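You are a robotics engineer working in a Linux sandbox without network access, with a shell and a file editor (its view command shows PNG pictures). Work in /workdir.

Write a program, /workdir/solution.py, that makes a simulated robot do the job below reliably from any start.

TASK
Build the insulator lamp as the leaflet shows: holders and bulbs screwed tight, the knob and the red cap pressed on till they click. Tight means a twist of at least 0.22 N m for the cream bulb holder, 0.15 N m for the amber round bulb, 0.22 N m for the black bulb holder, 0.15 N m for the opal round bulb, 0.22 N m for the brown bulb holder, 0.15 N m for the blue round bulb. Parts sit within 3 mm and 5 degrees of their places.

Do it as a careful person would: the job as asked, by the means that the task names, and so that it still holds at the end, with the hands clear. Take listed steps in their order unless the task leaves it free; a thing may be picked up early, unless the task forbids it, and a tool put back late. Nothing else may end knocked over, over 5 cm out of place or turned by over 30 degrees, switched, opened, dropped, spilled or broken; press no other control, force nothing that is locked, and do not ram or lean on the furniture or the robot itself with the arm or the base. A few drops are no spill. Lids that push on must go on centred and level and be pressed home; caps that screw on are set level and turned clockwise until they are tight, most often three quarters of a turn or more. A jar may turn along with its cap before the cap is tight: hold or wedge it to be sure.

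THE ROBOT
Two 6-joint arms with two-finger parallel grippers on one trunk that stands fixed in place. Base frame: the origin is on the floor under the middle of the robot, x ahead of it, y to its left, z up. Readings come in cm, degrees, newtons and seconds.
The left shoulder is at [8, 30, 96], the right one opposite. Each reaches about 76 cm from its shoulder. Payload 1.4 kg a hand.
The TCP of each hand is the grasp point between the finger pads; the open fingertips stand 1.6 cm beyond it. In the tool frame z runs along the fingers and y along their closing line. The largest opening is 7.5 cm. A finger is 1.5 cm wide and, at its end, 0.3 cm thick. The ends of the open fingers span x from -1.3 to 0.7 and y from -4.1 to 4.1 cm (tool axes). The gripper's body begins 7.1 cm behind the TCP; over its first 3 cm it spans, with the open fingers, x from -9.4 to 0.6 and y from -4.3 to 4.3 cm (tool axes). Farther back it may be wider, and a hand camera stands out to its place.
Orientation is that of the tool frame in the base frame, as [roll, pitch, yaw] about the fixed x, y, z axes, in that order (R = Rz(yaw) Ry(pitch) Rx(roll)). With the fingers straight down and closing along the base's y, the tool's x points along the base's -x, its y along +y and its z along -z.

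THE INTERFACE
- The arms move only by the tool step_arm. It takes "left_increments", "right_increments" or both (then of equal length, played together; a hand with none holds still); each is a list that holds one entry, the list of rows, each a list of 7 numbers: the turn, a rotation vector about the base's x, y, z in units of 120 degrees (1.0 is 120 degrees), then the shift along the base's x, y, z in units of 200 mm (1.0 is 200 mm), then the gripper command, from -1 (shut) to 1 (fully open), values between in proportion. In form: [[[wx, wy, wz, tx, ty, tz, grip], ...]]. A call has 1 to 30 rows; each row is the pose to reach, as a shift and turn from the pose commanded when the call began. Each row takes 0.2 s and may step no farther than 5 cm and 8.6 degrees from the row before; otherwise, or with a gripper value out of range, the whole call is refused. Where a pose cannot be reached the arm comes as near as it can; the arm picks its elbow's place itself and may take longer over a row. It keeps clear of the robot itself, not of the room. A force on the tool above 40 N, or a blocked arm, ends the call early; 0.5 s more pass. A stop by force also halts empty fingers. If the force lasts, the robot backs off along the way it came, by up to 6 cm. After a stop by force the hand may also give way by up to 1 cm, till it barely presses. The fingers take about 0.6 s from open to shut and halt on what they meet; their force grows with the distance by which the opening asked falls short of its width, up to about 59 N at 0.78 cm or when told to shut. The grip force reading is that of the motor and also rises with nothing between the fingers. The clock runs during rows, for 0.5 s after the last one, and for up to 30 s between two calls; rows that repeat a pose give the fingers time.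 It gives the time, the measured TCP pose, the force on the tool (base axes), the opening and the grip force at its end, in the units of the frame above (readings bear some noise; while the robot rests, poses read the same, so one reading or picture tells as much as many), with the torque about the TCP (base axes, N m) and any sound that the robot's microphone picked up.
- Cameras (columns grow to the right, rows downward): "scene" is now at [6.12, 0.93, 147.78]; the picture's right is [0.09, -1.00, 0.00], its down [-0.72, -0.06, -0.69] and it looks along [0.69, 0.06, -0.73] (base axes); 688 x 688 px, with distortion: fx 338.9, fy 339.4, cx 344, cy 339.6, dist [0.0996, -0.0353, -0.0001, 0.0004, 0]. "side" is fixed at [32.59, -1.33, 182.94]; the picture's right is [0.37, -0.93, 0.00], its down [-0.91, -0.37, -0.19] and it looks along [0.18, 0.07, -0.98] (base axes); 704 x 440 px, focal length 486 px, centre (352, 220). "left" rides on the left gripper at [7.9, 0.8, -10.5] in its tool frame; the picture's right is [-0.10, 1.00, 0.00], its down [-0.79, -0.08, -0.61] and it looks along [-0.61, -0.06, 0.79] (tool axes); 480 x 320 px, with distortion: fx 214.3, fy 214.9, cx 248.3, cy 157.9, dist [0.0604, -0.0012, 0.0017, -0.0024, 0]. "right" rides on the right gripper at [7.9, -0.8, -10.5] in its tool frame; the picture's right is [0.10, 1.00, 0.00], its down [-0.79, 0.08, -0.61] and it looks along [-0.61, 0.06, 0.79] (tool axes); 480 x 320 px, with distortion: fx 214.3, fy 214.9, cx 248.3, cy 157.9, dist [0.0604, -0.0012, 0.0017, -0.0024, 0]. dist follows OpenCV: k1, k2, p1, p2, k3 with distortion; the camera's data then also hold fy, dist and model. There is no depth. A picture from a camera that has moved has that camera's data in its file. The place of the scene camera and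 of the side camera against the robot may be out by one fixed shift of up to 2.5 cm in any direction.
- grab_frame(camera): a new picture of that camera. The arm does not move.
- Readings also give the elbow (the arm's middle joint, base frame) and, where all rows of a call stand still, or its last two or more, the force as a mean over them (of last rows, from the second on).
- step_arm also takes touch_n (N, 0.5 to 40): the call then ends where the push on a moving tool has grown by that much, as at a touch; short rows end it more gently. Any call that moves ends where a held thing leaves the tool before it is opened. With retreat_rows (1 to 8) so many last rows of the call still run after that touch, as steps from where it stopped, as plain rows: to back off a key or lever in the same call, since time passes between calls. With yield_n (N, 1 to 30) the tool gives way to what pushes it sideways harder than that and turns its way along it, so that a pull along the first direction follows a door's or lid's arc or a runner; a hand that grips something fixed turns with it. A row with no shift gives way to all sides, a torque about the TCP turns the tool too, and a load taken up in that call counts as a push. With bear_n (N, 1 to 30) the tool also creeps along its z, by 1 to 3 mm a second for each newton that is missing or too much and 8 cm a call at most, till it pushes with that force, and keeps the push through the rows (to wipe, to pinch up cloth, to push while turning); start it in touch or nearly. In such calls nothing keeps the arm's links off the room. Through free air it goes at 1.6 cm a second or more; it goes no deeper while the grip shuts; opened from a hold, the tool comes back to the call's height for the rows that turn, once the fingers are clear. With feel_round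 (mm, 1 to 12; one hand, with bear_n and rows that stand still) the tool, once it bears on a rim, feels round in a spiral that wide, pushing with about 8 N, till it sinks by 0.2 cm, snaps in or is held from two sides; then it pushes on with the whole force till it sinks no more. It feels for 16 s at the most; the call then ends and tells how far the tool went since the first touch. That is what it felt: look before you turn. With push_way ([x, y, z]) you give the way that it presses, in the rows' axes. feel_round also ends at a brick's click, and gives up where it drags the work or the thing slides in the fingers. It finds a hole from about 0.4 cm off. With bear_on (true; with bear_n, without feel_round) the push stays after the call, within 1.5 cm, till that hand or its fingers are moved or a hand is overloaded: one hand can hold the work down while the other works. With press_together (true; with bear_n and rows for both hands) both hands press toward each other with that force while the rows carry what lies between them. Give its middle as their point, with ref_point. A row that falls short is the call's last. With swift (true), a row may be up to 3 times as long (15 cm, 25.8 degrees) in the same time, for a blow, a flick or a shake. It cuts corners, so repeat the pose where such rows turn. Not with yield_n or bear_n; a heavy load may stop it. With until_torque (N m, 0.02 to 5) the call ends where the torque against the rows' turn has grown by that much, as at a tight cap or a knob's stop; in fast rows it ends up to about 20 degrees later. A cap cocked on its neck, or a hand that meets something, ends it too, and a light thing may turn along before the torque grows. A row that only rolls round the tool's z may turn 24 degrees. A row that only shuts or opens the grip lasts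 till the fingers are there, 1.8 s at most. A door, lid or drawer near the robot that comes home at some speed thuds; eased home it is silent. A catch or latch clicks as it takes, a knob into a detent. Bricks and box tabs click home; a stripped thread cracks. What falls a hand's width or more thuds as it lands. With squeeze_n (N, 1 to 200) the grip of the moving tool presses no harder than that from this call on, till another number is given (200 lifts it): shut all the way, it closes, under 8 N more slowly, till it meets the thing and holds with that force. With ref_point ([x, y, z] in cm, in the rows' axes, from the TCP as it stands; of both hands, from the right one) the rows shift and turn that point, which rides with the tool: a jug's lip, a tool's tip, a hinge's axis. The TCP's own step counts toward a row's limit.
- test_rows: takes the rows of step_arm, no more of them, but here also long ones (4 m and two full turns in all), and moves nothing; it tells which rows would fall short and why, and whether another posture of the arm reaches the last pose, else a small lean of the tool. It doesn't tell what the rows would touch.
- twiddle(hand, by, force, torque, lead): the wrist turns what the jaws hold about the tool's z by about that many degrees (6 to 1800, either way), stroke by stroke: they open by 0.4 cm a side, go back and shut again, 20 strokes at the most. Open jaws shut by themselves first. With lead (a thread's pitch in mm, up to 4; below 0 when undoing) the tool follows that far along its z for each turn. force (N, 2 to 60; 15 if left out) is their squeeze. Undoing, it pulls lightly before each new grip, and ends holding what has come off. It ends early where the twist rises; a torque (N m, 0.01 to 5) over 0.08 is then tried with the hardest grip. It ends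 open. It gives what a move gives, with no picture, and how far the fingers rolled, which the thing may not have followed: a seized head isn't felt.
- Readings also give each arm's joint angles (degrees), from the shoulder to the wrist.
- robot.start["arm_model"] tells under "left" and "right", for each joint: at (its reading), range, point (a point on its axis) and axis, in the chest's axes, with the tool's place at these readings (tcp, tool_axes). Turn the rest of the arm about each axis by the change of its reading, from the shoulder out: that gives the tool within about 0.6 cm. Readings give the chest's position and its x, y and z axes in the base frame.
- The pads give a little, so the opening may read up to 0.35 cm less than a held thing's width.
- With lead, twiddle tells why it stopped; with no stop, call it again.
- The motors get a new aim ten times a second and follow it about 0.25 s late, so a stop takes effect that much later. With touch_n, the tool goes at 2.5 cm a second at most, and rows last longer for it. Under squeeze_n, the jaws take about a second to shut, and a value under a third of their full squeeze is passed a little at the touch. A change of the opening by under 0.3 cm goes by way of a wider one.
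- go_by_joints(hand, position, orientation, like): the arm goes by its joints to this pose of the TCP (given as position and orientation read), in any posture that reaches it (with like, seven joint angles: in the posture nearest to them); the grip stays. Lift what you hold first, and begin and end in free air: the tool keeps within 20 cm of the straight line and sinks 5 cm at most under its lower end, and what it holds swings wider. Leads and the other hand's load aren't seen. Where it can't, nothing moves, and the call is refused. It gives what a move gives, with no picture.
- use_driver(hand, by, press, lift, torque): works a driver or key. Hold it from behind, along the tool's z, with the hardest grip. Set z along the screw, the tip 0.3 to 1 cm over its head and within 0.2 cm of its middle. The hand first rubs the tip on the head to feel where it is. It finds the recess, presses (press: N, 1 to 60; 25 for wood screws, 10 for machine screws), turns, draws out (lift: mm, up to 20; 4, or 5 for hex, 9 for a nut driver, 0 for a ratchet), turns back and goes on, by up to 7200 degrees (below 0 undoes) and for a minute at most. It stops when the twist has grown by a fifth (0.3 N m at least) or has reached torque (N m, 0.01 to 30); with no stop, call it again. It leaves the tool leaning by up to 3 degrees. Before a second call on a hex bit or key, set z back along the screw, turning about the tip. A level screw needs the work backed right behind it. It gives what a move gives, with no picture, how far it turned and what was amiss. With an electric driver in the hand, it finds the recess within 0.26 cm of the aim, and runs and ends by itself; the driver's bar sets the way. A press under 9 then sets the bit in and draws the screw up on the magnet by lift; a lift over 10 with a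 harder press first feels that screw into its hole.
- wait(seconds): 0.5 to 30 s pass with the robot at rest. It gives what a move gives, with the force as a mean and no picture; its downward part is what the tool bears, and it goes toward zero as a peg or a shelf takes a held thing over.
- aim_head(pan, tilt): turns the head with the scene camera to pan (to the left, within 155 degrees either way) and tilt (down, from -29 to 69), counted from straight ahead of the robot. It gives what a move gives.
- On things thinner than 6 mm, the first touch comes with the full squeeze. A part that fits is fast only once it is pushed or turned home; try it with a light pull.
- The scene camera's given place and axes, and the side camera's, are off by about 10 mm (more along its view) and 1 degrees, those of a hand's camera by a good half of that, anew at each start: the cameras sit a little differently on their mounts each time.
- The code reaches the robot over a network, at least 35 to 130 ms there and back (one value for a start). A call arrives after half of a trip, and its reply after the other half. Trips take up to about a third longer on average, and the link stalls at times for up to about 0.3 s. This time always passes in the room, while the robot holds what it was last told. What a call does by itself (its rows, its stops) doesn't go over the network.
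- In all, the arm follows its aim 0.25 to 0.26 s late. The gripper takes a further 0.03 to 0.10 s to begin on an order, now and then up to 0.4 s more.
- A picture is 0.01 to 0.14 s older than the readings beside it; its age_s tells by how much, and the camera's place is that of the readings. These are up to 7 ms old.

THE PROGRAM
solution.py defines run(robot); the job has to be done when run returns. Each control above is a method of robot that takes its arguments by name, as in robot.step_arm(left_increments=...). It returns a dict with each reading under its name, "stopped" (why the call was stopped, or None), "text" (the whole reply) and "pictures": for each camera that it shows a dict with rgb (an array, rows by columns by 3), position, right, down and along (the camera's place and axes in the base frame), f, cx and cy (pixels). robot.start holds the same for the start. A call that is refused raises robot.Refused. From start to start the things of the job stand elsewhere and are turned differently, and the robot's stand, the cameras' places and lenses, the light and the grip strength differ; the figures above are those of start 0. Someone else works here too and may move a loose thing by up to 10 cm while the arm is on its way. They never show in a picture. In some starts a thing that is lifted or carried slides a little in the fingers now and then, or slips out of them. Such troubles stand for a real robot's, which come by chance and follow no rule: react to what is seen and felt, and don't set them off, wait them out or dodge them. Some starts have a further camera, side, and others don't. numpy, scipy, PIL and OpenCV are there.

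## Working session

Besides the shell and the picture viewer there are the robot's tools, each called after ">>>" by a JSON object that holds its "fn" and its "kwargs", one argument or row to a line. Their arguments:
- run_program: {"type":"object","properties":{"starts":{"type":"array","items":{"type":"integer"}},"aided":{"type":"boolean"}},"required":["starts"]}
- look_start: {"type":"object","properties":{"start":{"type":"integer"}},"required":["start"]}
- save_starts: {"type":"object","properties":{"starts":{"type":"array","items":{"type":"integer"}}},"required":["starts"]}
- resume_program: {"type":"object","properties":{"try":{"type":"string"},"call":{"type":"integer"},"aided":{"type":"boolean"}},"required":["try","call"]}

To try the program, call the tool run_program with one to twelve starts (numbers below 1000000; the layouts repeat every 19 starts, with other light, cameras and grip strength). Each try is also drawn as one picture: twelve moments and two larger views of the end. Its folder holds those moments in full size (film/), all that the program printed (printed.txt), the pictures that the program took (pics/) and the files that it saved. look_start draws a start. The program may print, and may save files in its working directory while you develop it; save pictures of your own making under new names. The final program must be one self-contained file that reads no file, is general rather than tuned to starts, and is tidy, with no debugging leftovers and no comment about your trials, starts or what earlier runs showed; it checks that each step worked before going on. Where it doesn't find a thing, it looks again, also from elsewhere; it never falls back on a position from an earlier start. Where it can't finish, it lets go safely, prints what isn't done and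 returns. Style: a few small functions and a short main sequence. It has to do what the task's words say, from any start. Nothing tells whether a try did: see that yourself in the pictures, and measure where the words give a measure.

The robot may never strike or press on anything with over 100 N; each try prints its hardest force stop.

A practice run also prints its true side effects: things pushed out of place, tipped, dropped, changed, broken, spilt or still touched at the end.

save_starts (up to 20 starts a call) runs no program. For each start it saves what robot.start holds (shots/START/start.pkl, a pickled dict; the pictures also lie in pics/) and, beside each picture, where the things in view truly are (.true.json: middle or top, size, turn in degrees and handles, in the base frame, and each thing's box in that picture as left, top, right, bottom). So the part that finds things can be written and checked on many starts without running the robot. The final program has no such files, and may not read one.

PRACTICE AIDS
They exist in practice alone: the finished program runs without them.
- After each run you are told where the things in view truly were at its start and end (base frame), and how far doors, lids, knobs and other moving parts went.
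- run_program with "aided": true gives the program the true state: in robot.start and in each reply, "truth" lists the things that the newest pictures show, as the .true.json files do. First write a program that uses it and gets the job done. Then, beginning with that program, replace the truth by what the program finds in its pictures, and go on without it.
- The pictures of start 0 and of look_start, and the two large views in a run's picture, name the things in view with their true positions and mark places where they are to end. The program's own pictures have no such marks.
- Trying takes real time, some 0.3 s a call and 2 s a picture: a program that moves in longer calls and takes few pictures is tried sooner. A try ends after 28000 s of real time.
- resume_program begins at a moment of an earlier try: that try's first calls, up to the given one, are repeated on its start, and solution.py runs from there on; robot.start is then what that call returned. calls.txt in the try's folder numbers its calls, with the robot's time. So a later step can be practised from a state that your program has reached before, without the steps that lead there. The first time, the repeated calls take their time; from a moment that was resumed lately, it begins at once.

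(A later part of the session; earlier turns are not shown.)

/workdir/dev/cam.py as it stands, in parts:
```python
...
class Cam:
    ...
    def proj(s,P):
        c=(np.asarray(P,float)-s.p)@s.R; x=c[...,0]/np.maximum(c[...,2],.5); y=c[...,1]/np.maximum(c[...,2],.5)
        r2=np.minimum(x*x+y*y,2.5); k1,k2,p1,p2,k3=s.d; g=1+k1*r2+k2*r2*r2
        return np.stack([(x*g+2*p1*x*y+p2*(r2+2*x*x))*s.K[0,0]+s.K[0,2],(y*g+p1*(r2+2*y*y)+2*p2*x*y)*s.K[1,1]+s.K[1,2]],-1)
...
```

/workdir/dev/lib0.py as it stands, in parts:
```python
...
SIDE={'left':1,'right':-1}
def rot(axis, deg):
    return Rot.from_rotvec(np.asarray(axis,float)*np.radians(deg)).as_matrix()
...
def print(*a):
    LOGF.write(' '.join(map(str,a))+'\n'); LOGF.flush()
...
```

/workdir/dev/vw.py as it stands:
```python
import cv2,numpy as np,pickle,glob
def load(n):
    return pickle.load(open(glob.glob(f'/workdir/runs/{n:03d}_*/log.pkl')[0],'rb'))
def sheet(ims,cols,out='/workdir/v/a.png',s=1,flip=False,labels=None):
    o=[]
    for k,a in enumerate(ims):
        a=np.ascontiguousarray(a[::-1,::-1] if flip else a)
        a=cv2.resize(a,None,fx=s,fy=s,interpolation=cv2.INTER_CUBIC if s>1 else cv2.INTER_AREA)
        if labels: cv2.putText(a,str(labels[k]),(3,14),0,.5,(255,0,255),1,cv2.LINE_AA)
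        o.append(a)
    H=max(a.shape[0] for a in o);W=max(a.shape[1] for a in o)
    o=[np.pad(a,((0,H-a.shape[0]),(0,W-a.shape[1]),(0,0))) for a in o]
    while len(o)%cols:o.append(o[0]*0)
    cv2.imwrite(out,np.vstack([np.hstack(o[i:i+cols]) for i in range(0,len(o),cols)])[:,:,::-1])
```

>>> {"fn": "run_program", "kwargs": {
  "starts": [0],
  "aided": true
}}

```text
start 0: the program ran to its end; ended at 91 s after 96 calls; force stops 0; side effects: none; picture: runs/004_start0/film.png
truly, at the start (base frame, cm): oak lamp base middle [63.0, 10.0, 81.5], turned -90.0 degrees; brass cup middle [51.0, 30.6, 74.6], turned -140.0 degrees; brown insulator middle [67.3, 35.2, 75.8], turned 162.0 degrees; brass cup middle [69.5, 43.8, 74.6], turned -47.0 degrees; white insulator middle [49.6, 38.3, 75.8], turned -20.0 degrees; steel collar middle [58.7, 31.6, 74.7], turned -174.0 degrees; green insulator middle [44.6, 18.4, 75.8], turned 46.0 degrees; brass cup middle [52.2, 8.2, 74.6], turned 177.0 degrees; copper sleeve middle [43.1, -0.6, 75.4], turned 101.0 degrees; white insulator middle [59.0, 40.6, 75.8], turned -106.0 degrees; cream bulb holder middle [42.8, -25.1, 76.5], turned 86.0 degrees; amber round bulb middle [55.9, -28.5, 77.8], turned -86.0 degrees; black bulb holder middle [43.1, 4.6, 76.5], turned 96.0 degrees; opal round bulb middle [50.8, 0.9, 77.8], turned -87.0 degrees; brown bulb holder middle [51.2, -18.1, 76.5], turned -125.0 degrees; blue round bulb middle [75.2, -10.2, 77.8], turned -70.0 degrees
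truly, at the end (base frame, cm): oak lamp base middle [62.7, 10.4, 81.5], turned -89.0 degrees; brass cup middle [50.7, 29.6, 74.6], turned -122.0 degrees; brown insulator middle [67.3, 35.2, 75.8], turned 162.0 degrees; brass cup middle [69.5, 43.8, 74.6], turned -47.0 degrees; white insulator middle [49.6, 38.4, 75.8], turned -21.0 degrees; steel collar middle [58.7, 31.6, 74.7], turned -174.0 degrees; green insulator middle [44.4, 17.7, 75.8], turned 31.0 degrees; brass cup middle [52.2, 8.2, 74.6], turned 177.0 degrees; copper sleeve middle [43.0, -2.7, 75.4], turned 133.0 degrees; white insulator middle [59.9, 36.8, 75.8], turned -95.0 degrees; cream bulb holder middle [43.1, -23.7, 75.9], turned 73.0 degrees; amber round bulb middle [50.1, -25.4, 75.9], turned 34.0 degrees; black bulb holder middle [41.4, 0.0, 76.5], turned 99.0 degrees; opal round bulb middle [50.8, 0.9, 77.8], turned -87.0 degrees; brown bulb holder middle [51.2, -18.1, 76.5], turned -124.0 degrees; blue round bulb middle [75.2, -10.2, 77.8], turned -70.0 degrees
```

```bash
cd /workdir/dev; grep -E '>|stopped' ../runs/004*/dbg.txt | cut -c1-160; python3 -c "
from vw import *
L=load(4)
P=[l for l in L if l['kind']=='pic' and l['tag']]
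sheet([l['pic']['rgb'][:230,40:440] for l in P],5,s=.85,flip=True,labels=[str(i)+l['tag'] for i,l in enumerate(P)])
"
```

```text
(no output)
```

View /workdir/v/a.png

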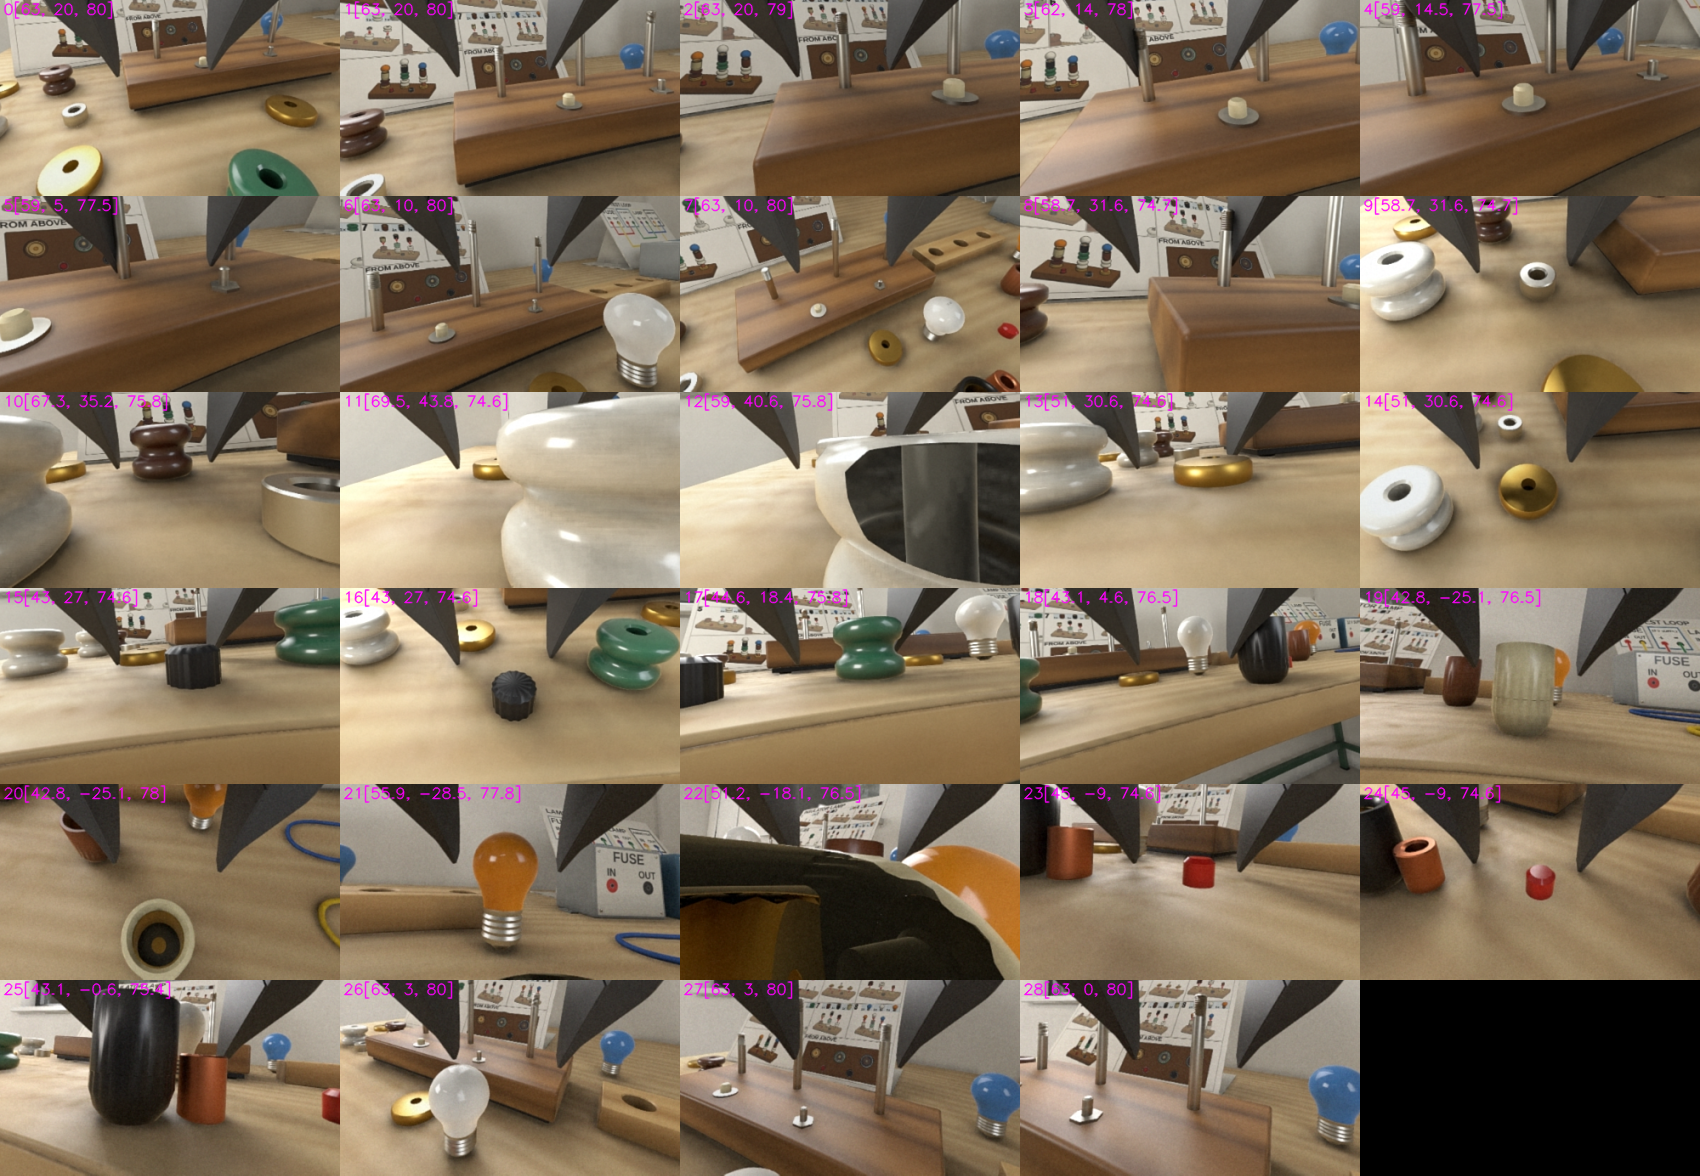

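```bash
cd /workdir/dev; python3 -c "
from vw import *
L=load(4)
P=[l for l in L if l['kind']=='pic' and l['tag']]
def crop(i,x,y,w=130,h=150):
    a=P[i]['pic']['rgb'][:230,40:440][::-1,::-1]
    a=np.pad(a,((80,80),(80,80),(0,0)))
    return a[80+y-h//2:80+y+h//2,80+x-w//2:80+x+w//2]
sheet([crop(10,190,70),crop(13,228,90),crop(15,228,92),crop(17,222,70),crop(19,190,115),crop(21,195,125),crop(23,210,103),crop(25,160,90),crop(4,215,110),crop(5,255,95),crop(8,240,65),crop(28,205,85)],4,s=3.2)
"
```

```text
(no output)
```

View /workdir/v/a.png

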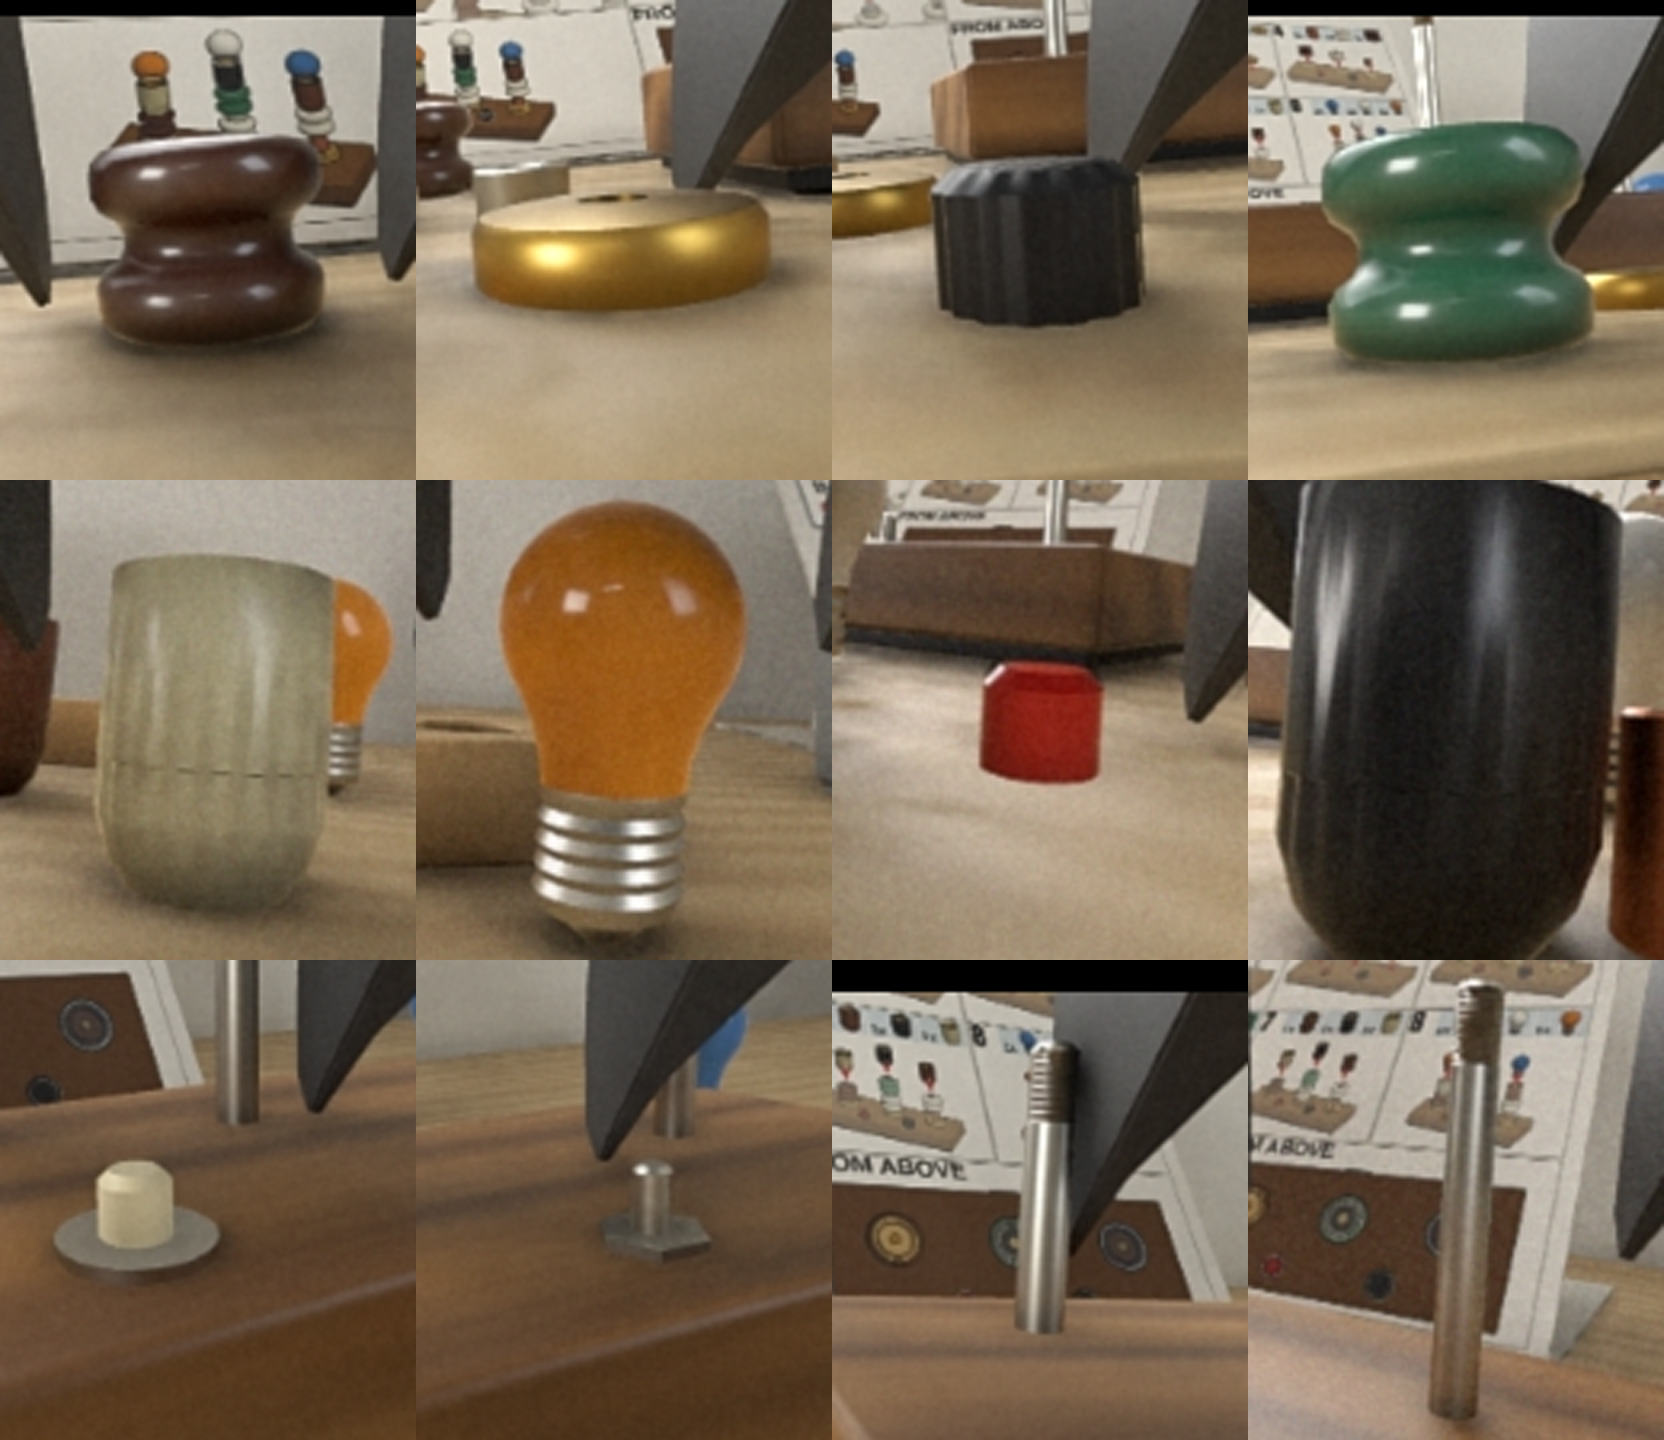

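```bash
cd /workdir
cd dev; cat > fit0.py <<'EOF'
from cam import *
from scipy.optimize import least_squares
N=40
A=np.arange(N)*2*np.pi/N; RING=np.c_[np.cos(A),np.sin(A)]
def lathe(prof):
    return np.vstack([np.c_[RING*r,np.full(N,z)] for r,z in prof])
def arc(r0,z0,a,b,angs): return [(r0+a*np.cos(np.radians(t)),z0+b*np.sin(np.radians(t))) for t in angs]
G=dict(cupR=2.3,cupZ=.75,cupH=.56,insR=2.2,insA=.6,insB=.7,insH=.58,slR=1.1,slH=.6,coR=1.3,coH=.6,hoR=1.9,hoB=1.35,hoZ=1.1,hoH=1.45,buR=2.25,buZ=5.35,buC=1.33,
       bL=15.5,bW=6,bT=3.3,bB=.3,rx=2,ry=10.5,r0=9.5,r1=14.9,r2=12.5,rR=.5,px=-3.3,py=5,qx=-3.3,qy=-5,pR=.45,pH=1.,pD=1.1,qR=.3,qH=1.2,knR=1.3,knH=1.8,caR=.9,caH=1.5)
def lobes(kind,g):
    "list of (points, flat)"
    if kind=='cup': return [(lathe([(g['cupR']-.1,0),(g['cupR'],.2),(g['cupR'],g['cupZ']-.1),(g['cupR']-.15,g['cupZ']+.12),(.7,1.2)]),0),(lathe([(g['cupH'],1.2)]),1)]
    if kind=='insulator':
        a,b=g['insA'],g['insB']; t=range(-90,91,15)
        return [(lathe(arc(g['insR']-a,b,a,b,t)),0),(lathe(arc(g['insR']-a,3.6-b,a,b,t)),0),(lathe([(g['insH'],3.6)]),1)]
    if kind=='sleeve': return [(lathe([(g['slR'],0),(g['slR'],2.77)]),0),(lathe([(g['slH'],2.8)]),1)]
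    if kind=='collar': return [(lathe([(g['coR'],0),(g['coR'],1.35)]),0),(lathe([(g['coH'],1.4)]),1)]
    if kind=='holder': return [(lathe([(g['hoB'],0),(g['hoR']-.2,g['hoZ']*.45),(g['hoR'],g['hoZ']),(g['hoR'],4.95)]),0),(lathe([(g['hoH'],5)]),1)]
    if kind=='bulb': return [(lathe([(.5,0),(1.1,.4),(g['buC'],.75),(g['buC'],2.5)]),0),(lathe([(1.35,2.5),(1.95,4.2)]),2),(lathe(arc(0,g['buZ'],g['buR'],g['buR'],range(-80,90,8))),0)]
    if kind=='knob': return [(lathe([(g['knR'],0),(g['knR'],g['knH']-.3),(g['knR']-.3,g['knH'])]),0)]
    if kind=='cap': return [(lathe([(g['caR'],0),(g['caR'],g['caH']-.25),(g['caR']-.2,g['caH'])]),0)]
    if kind=='base':
        T=g['bT']; W,Lh=g['bW'],g['bL']
        c=np.array([(W,Lh),(-W,Lh),(-W,-Lh),(W,-Lh)])
        out=[(np.vstack([np.c_[c,[g['bB']]*4],np.c_[c,[T]*4]]),3)]
        for y,h in ((g['ry'],g['r0']),(0,g['r1']),(-g['ry'],g['r2'])):
            out.append((lathe([(g['rR'],T),(g['rR'],h-1.4),(g['rR']-.03,h-.15),(g['rR']-.15,h)])+[g['rx'],y,0],0))
        out.append((lathe([(g['pD'],T),(g['pD'],T+.15)])+[g['px'],g['py'],0],0))
        out.append((lathe([(g['pR'],T+.15),(g['pR'],T+g['pH']-.15),(g['pR']-.15,T+g['pH'])])+[g['px'],g['py'],0],0))
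        out.append((lathe([(g['qR'],T+.2),(g['qR'],T+g['qH']-.1),(g['qR']-.1,T+g['qH'])])+[g['qx'],g['qy'],0],0))
        return out
def world(things,g):
    out=[]
    for k,(kind,x,y,yaw) in enumerate(things):
        R=rot(Z,yaw)
        out+=[(P@R.T+[x,y,74],f,k) for P,f in lobes(kind,g)]
    return out
def samples(cam,L,mask,step=3):
    "indices i,j,t into the stacked vertices + normals"
    H,W=cam.rgb.shape[:2]; S=[];polys=[];off=0
    for P,f,k in L:
        c=(P-cam.p)@cam.R; o=off; off+=len(P)
        if c[:,2].max()<3 or (f!=3 and c[:,2].min()<2.5): polys.append(None); continue
        if f==3:
            n=(P-cam.p)@Rot.align_vectors([[0,0,1]],[(P.mean(0)-cam.p)/np.linalg.norm(P.mean(0)-cam.p)])[0].as_matrix().T
            n=n[:,:2]/np.maximum(n[:,2:],.1)
        else: n=c[:,:2]/c[:,2:]
        h=cv2.convexHull(n.astype(np.float32)*100,returnPoints=False)[:,0]
        a,b=h,np.roll(h,-1)
        ln=np.linalg.norm(n[a]-n[b],axis=1)*cam.K[0,0]; cum=np.r_[0,np.cumsum(ln)]
        s=np.arange(0,cum[-1],step if f!=3 else 2*step); e=np.searchsorted(cum,s,'right')-1; t=(s-cum[e])/ln[e]
        i,j=a[e],b[e]; Xs=P[i]+(P[j]-P[i])*t[:,None]; uv=cam.proj(Xs)
        polys.append((np.clip(uv,-2000,2000),np.linalg.norm(P.mean(0)-cam.p)))
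        if f==2 or (f==1 and cam.p[2]<P[0,2]+.45*polys[-1][1]): continue
        tg=cam.proj(Xs+(P[j]-P[i])*.01)-uv; tg/=np.linalg.norm(tg,axis=1)[:,None]+1e-12
        ok=(uv[:,0]>4)&(uv[:,0]<W-5)&(uv[:,1]>4)&(uv[:,1]<H-5)&(((Xs-cam.p)@cam.R[:,2])>3)
        S.append(np.c_[i+o,j+o,t,tg[:,1],-tg[:,0],uv,np.full(len(t),len(polys)-1),np.linalg.norm(Xs-cam.p,axis=1),Xs][ok])
    S=np.vstack(S); u,v=np.round(S[:,5:7]).astype(int).T; vis=~mask[v,u]; li=S[:,7].astype(int)
    body=np.array([k for P,f,k in L])[li]; flat=np.array([f for P,f,k in L])[li]
    cd=np.array([p[1] if p else 0 for p in polys])[li]
    for m,pl in enumerate(polys):
        if pl is None or L[m][1]==1 or len(pl[0])<3: continue
        im=np.zeros((H,W),np.uint8); q=[np.round(pl[0]).astype(np.int32)]; cv2.fillPoly(im,q,1); cv2.polylines(im,q,True,1,2)
        if L[m][1]==3: near=(body!=L[m][2])&(S[:,8]>pl[1])
        else: near=np.where(body==L[m][2],((pl[1]<cd)|(flat==3))&(flat!=1),pl[1]<S[:,8])
        vis&=~((im[v,u]>0)&near&(li!=m))
    return S[vis]
def prep(rgb):
    l=np.log(cv2.GaussianBlur(rgb.astype(np.float32),(0,0),.6)+25)
    m=l.mean(2,keepdims=True); return m+3*(l-m)
def profiles(I,uv,n,k):
    t=np.arange(-k-1,k+1.01,.5); tg=n[:,::-1]*[1,-1]; acc=0
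    for s in (-1,0,1):
        q=(uv[:,None]+n[:,None]*t[None,:,None]+s*tg[:,None]).astype(np.float32)
        acc=acc+cv2.remap(I,q[...,0],q[...,1],cv2.INTER_CUBIC,borderMode=cv2.BORDER_REPLICATE)/3
    return t[2:-2],np.linalg.norm(acc[:,4:]-acc[:,:-4],axis=2)
def edges(I,uv,n,k):
    t,e=profiles(I,uv,n,k)
    pk=(e[:,1:-1]>=e[:,:-2])&(e[:,1:-1]>e[:,2:])
    sc=pk*e[:,1:-1]/(e[:,1:-1]+.25)*np.exp(-.5*(t[1:-1]/(.6*k))**2)
    a=sc.argmax(1)+1; r=np.arange(len(a)); l,m,h=e[r,a-1],e[r,a],e[r,a+1]
    return t[a]+.25*np.clip((l-h)/np.minimum(l-2*m+h,-1e-6),-1,1), (sc.max(1)>0)*np.clip((m-.08)/.25,0,1)
def coarse(I,uv,n,k):
    gx=cv2.Sobel(I,-1,1,0)/8; gy=cv2.Sobel(I,-1,0,1)/8
    T=np.dstack([(gx*gx).sum(2),(gx*gy).sum(2),(gy*gy).sum(2)]); T=cv2.GaussianBlur(T,(0,0),1.)
    T=T/(T[...,:1]+T[...,2:]+.06**2); T=np.pad(T,((k,k),(k,k),(0,0)))
    sc=0
    for (u,v),(a,b) in zip(np.round(uv).astype(int),n):
        sc=sc+T[v:v+2*k+1,u:u+2*k+1]@np.array([a*a-.5*b*b,3*a*b,b*b-.5*a*a],np.float32)
    j,i=np.unravel_index(sc.argmax(),sc.shape); return np.array([i-k,j-k]),sc.max()/len(uv)
def moved(cam0,x):
    import copy; c=copy.copy(cam0); c.p=cam0.p+cam0.R@x[:3]; c.R=cam0.R@rot(x[3:6],1); return c
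def fitcam(cam0,things,mask,g=G,x=None):
    I=prep(cam0.rgb); L=world(things,g)
    if x is None:
        x=np.zeros(6); S=samples(cam0,L,mask); d,sc=coarse(I,S[:,5:7],S[:,3:5],30)
        x[3:5]=np.degrees(np.array([d[1],-d[0]])/cam0.K[0,0])*.8
    for k in (9,7,6,5,4,3,2,2):
        S=samples(moved(cam0,x),L,mask); o,w=edges(I,S[:,5:7],S[:,3:5],k); tgt=S[:,5:7]+S[:,3:5]*o[:,None]
        f=lambda y:np.r_[w*((moved(cam0,y).proj(S[:,9:12])-tgt)*S[:,3:5]).sum(1),y/[1,1,1,2,2,2]*.5]
        x=least_squares(f,x,loss='cauchy',f_scale=k/4,max_nfev=8).x
    r=f(x)[:-6]; return x,S,tgt,w,((abs(r)<.7)&(w>.5)).mean()
def things_of(truth,log0=None):
    return [(t['name'].split()[-1],t['centre'][0],t['centre'][1],t['yaw']+90 if 'base' in t['name'] else 0) for t in truth if t['tilt']<5]
def fingermask(pics):
    m=np.percentile(np.array([p.min(2).astype(float)-0 for p in pics]),75,axis=0)
    sat=np.percentile(np.array([p[...,0].astype(float)-p[...,2] for p in pics]),75,axis=0)
    k=(sat<14).astype(np.uint8); k[:110]=0
    k=cv2.morphologyEx(k,cv2.MORPH_OPEN,np.ones((3,3))); return cv2.dilate(k,np.ones((9,9)))>0
EOF
cat > t1.py <<'EOF'
from fit0 import *
from vw import *
D=[]
for run in (3,4):
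    L=load(run); P=[l for l in L if l['kind']=='pic' and l['cam'] in SIDE and l['tag']!='leaf']
    for h in SIDE:
        Q=[l for l in P if l['cam']==h]; mask=fingermask([l['pic']['rgb'] for l in Q])
        for l in Q:
            cam=Cam(l['pic'])
            if cam.p[2]<79.5: continue
            th=things_of(l['truth'])
            x,S,tgt,w,q=fitcam(cam,th,mask); print(run,h,len(l['truth']),x,len(S),round(q,2))
            D.append(dict(run=run,h=h,cam=cam,th=th,mask=mask,x=x,q=q,r=l['r'],S=S))
pickle.dump(D,open('D.pkl','wb'))
def show(D,idx,s=1.15,cols=3):
    o=[]
    for i in idx:
        d=D[i]; im=cv2.resize(d['cam'].rgb,None,fx=s,fy=s,interpolation=cv2.INTER_CUBIC)
        for u,v in (d['S'][:,5:7]+.5)*s-.5: im[int(round(v)),int(round(u))]=(255,0,255)
        o.append(im)
    sheet(o,cols,flip=True,labels=idx)
show(D,[3,15,25,28,31,len(D)-2])
EOF
time python3 t1.py
```

```text
3 left 16 [ 0.37 -0.16 -0.01  0.05 -1.62  1.8 ] 451 0.58
3 left 16 [ 0.33 -0.27 -0.14  0.22 -1.24  1.92] 494 0.49
3 left 16 [ 0.75 -0.08  0.45  1.39 -1.86  2.01] 632 0.45
3 left 16 [ 1.12 -0.1   0.44  2.75 -2.31  0.48] 676 0.37
3 left 16 [ 0.29 -0.39  0.   -0.2  -1.93  1.78] 259 0.76
3 left 16 [ 0.38 -0.5   0.05  0.21 -1.98  1.2 ] 165 0.76
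3 left 16 [ 1.41 -0.09  0.3   1.63 -3.11  1.49] 338 0.45
3 left 16 [ 0.91 -0.85  0.22  0.77 -1.76  1.52] 449 0.44
3 left 16 [ 0.57  0.66  0.16  2.56 -1.64  2.04] 418 0.54
3 left 16 [ 0.59  0.55  0.3   3.   -1.62  1.87] 472 0.47
3 left 16 [-0.93 -0.5  -0.74 -1.08  2.15  2.77] 224 0.54
3 left 16 [ 0.47  0.04 -0.25  1.19 -1.38  1.24] 166 0.59
3 right 16 [-0.82  0.2   0.45 -0.21  0.13  1.15] 530 0.48
3 right 16 [-0.27 -0.06  0.38 -1.34 -0.99  0.3 ] 534 0.51
3 right 16 [-0.6  -0.22  0.99 -0.39 -0.11  1.14] 424 0.48
3 right 16 [-0.53  0.58  0.04  0.9  -0.91  1.8 ] 581 0.43
3 right 16 [-0.94 -0.93 -0.77 -0.97 -0.21  0.51] 91 0.91
3 right 16 [-0.38 -0.55  0.45 -2.32 -1.45  0.23] 526 0.5
3 right 16 [-0.53  0.6   0.29  0.85 -1.29  0.59] 471 0.45
3 right 16 [-1.94  0.33  1.05  1.05  1.39  2.79] 123 0.69
3 right 16 [-1.45  0.07  0.67 -0.1   0.27  2.06] 121 0.64
3 right 16 [-0.36 -0.46  0.59 -1.83 -1.14  0.4 ] 528 0.52
3 right 16 [-0.44 -0.19  0.32 -1.72 -0.98  0.41] 790 0.48
3 right 16 [-0.62 -0.21  0.55 -1.3  -0.98  0.24] 474 0.54
3 right 16 [-0.49  0.44  0.36  0.14 -1.47  0.28] 391 0.45
4 left 16 [ 0.57 -0.31 -0.38  5.02 -0.12 -0.66] 598 0.34
4 left 16 [ 0.14 -0.75 -0.41  4.19 -0.94 -0.37] 428 0.25
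4 left 16 [ 0.17  0.28  0.08  4.23 -0.02 -1.41] 410 0.25
4 left 16 [-0.2  -0.45 -0.14  5.2   2.94  0.42] 390 0.23
4 left 16 [ 0.07 -0.06 -0.08  5.65  2.38 -1.15] 472 0.24
4 left 16 [ 0.77  0.56  0.1   9.8   2.38 -1.46] 307 0.19
4 left 16 [-0.02  0.58 -0.39  7.88  2.25 -0.82] 427 0.3
4 left 16 [ 1.    2.8   0.56  8.48 -0.77 -0.48] 433 0.12
4 left 16 [ 0.21 -0.45  0.03  5.21 -1.36 -1.07] 408 0.35
4 left 16 [-0.3  -0.24  0.4   6.59  1.26  0.51] 422 0.19
4 left 16 [ 0.15  0.18 -0.89  4.51  1.05 -0.33] 519 0.43
4 left 16 [ 0.48  0.25 -1.    4.67 -0.6  -0.35] 518 0.46
4 right 16 [ 0.09 -0.01  0.52 -0.23  0.84  1.39] 299 0.48
4 right 16 [ 0.4  -0.08  0.27 -0.82 -0.65  0.36] 377 0.5
4 right 16 [ 0.3  -0.12  0.28 -0.58 -0.47  0.8 ] 538 0.37
4 right 16 [-0.3  -0.01  0.56  1.66  0.96  0.57] 475 0.37
4 right 16 [ 0.23 -0.12  0.06  2.39 -1.04  0.73] 462 0.38
real	0m12.939s
user	0m11.931s
sys	0m0.398s
```

View /workdir/v/a.png

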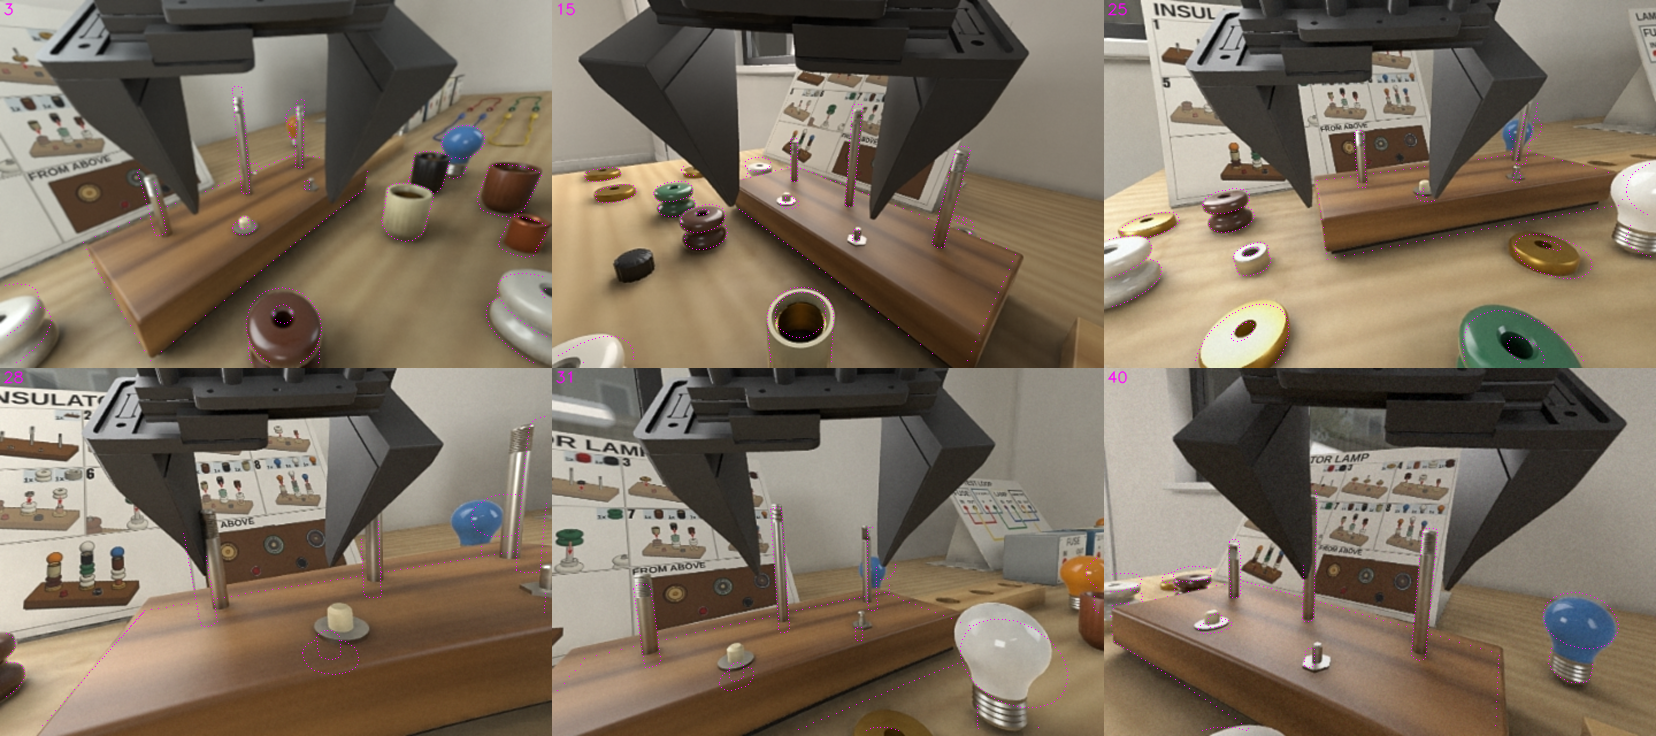

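```bash
cd /workdir/dev; cat > t2.py <<'EOF'
from fit0 import *
from vw import *
import sys
D=pickle.load(open('D.pkl','rb')); rng=np.random.default_rng(0)
def score(d,x,g):
    S=samples(moved(d['cam'],x),world(d['th'],g),d['mask']); o,w=edges(d['I'],S[:,5:7],S[:,3:5],2)
    return (w*np.exp(-.5*(o/.6)**2)).mean()
def multi(d,g,n):
    best=(score(d,d['x'],g),d['x'])
    for k in range(n):
        x=(d['x'] if k%2 else np.zeros(6))+rng.normal(size=6)*[.5,.5,.5,1,1,1]
        for _ in range(2):
            S=samples(moved(d['cam'],x),world(d['th'],g),d['mask'],5); s,sc=coarse(d['I'],S[:,5:7],S[:,3:5],24)
            x[3:5]+=np.degrees(np.array([s[1],-s[0]])/214)*.7
        x=fitcam(d['cam'],d['th'],d['mask'],g,x)[0]; s=score(d,x,g)
        if s>best[0]: best=(s,x)
    d['q'],d['x']=best
def ba(g,ks):
    keys=list(g)
    for k in ks:
        H=np.eye(len(keys))*1/.3**2; B=np.zeros(len(keys)); back=[]
        for d in D:
            if d['q']<.3: continue
            L=world(d['th'],g); cam=moved(d['cam'],d['x']); S=samples(cam,L,d['mask'],2); o,w=edges(d['I'],S[:,5:7],S[:,3:5],k)
            i,j=S[:,:2].astype(int).T; t=S[:,2:3]; n=S[:,3:5]
            def f(g,x):
                V=np.vstack([l[0] for l in world(d['th'],g)]); return (moved(d['cam'],x).proj(V[i]*(1-t)+V[j]*t)*n).sum(1)
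            f0=f(g,d['x']); Jg=np.array([(f({**g,a:g[a]+.01},d['x'])-f0)/.01 for a in keys]).T
            Jx=np.array([(f(g,d['x']+e*.01)-f0)/.01 for e in np.eye(6)]).T
            W=w/(1+(o/(k/3.5))**2)
            Hxx=Jx.T@(Jx*W[:,None])+np.eye(6)*.3; Hxg=Jx.T@(Jg*W[:,None]); bx=Jx.T@(W*o); K=np.linalg.solve(Hxx,np.c_[Hxg,bx])
            H+=Jg.T@(Jg*W[:,None])-Hxg.T@K[:,:-1]; B+=Jg.T@(W*o)-Hxg.T@K[:,-1]; back.append((d,K))
        dg=np.linalg.solve(H,B)*1.4
        for a,v in zip(keys,dg): g[a]+=v
        for d,K in back: d['x']=d['x']+K[:,-1]*1.4-K[:,:-1]@dg
    print({a:round(float(v),2) for a,v in g.items()})
g=dict(G)
for d in D: d['I']=prep(d['cam'].rgb); multi(d,g,5)
ba(g,[6,5,4,4,3,3])
for d in D: multi(d,g,8 if d['q']<.45 else 1)
ba(g,[5,4,4,3,3,2,2,2])
for d in D:
    d['q']=score(d,d['x'],g); d['S']=samples(moved(d['cam'],d['x']),world(d['th'],g),d['mask']); del d['I']
print(np.array([d['q'] for d in D]))
pickle.dump((D,g),open('D2.pkl','wb'))
s=1.7;o=[];idx=[3,28,31,len(D)-2]
for i in idx:
    d=D[i]; im=cv2.resize(d['cam'].rgb,None,fx=s,fy=s,interpolation=cv2.INTER_CUBIC)
    for u,v in (d['S'][:,5:7]+.5)*s-.5: im[int(round(v)),int(round(u))]=(0,255,255)
    o.append(im)
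sheet(o,2,flip=True,labels=idx)
EOF
time python3 t2.py
```

```text
{'cupR': 2.26, 'cupZ': 0.96, 'cupH': 0.47, 'insR': 2.17, 'insA': 0.48, 'insB': 0.68, 'insH': 0.54, 'slR': 1.05, 'slH': 0.65, 'coR': 1.24, 'coH': 0.55, 'hoR': 1.86, 'hoB': 1.22, 'hoZ': 1.39, 'hoH': 1.58, 'buR': 2.22, 'buZ': 5.36, 'buC': 1.23, 'bL': 15.39, 'bW': 5.89, 'bT': 4.03, 'bB': 0.7, 'rx': 1.47, 'ry': 10.22, 'r0': 9.99, 'r1': 14.86, 'r2': 12.66, 'rR': 0.46, 'px': -3.52, 'py': 4.92, 'qx': -3.52, 'qy': -4.92, 'pR': 0.51, 'pH': 0.98, 'pD': 1.06, 'qR': 0.25, 'qH': 1.01, 'knR': 1.3, 'knH': 1.8, 'caR': 0.9, 'caH': 1.5}
{'cupR': 2.27, 'cupZ': 0.93, 'cupH': 0.47, 'insR': 2.19, 'insA': 0.52, 'insB': 0.69, 'insH': 0.5, 'slR': 1.05, 'slH': 0.66, 'coR': 1.28, 'coH': 0.64, 'hoR': 1.87, 'hoB': 1.22, 'hoZ': 1.46, 'hoH': 1.59, 'buR': 2.22, 'buZ': 5.34, 'buC': 1.22, 'bL': 15.43, 'bW': 5.91, 'bT': 4.15, 'bB': 0.92, 'rx': 1.43, 'ry': 10.2, 'r0': 10.0, 'r1': 14.81, 'r2': 12.52, 'rR': 0.47, 'px': -3.45, 'py': 4.88, 'qx': -3.47, 'qy': -4.91, 'pR': 0.49, 'pH': 0.96, 'pD': 1.05, 'qR': 0.29, 'qH': 0.88, 'knR': 1.3, 'knH': 1.8, 'caR': 0.9, 'caH': 1.5}
[0.68 0.58 0.55 0.53 0.72 0.73 0.6  0.54 0.58 0.54 0.71 0.7  0.66 0.69 0.65 0.71 0.87 0.71 0.69 0.71 0.7  0.66 0.67 0.7  0.67 0.64 0.65 0.33 0.4  0.45 0.48
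 0.58 0.62 0.52 0.34 0.54 0.59 0.67 0.53 0.6  0.63 0.58]
real	4m42.377s
user	5m11.829s
sys	0m2.975s
```

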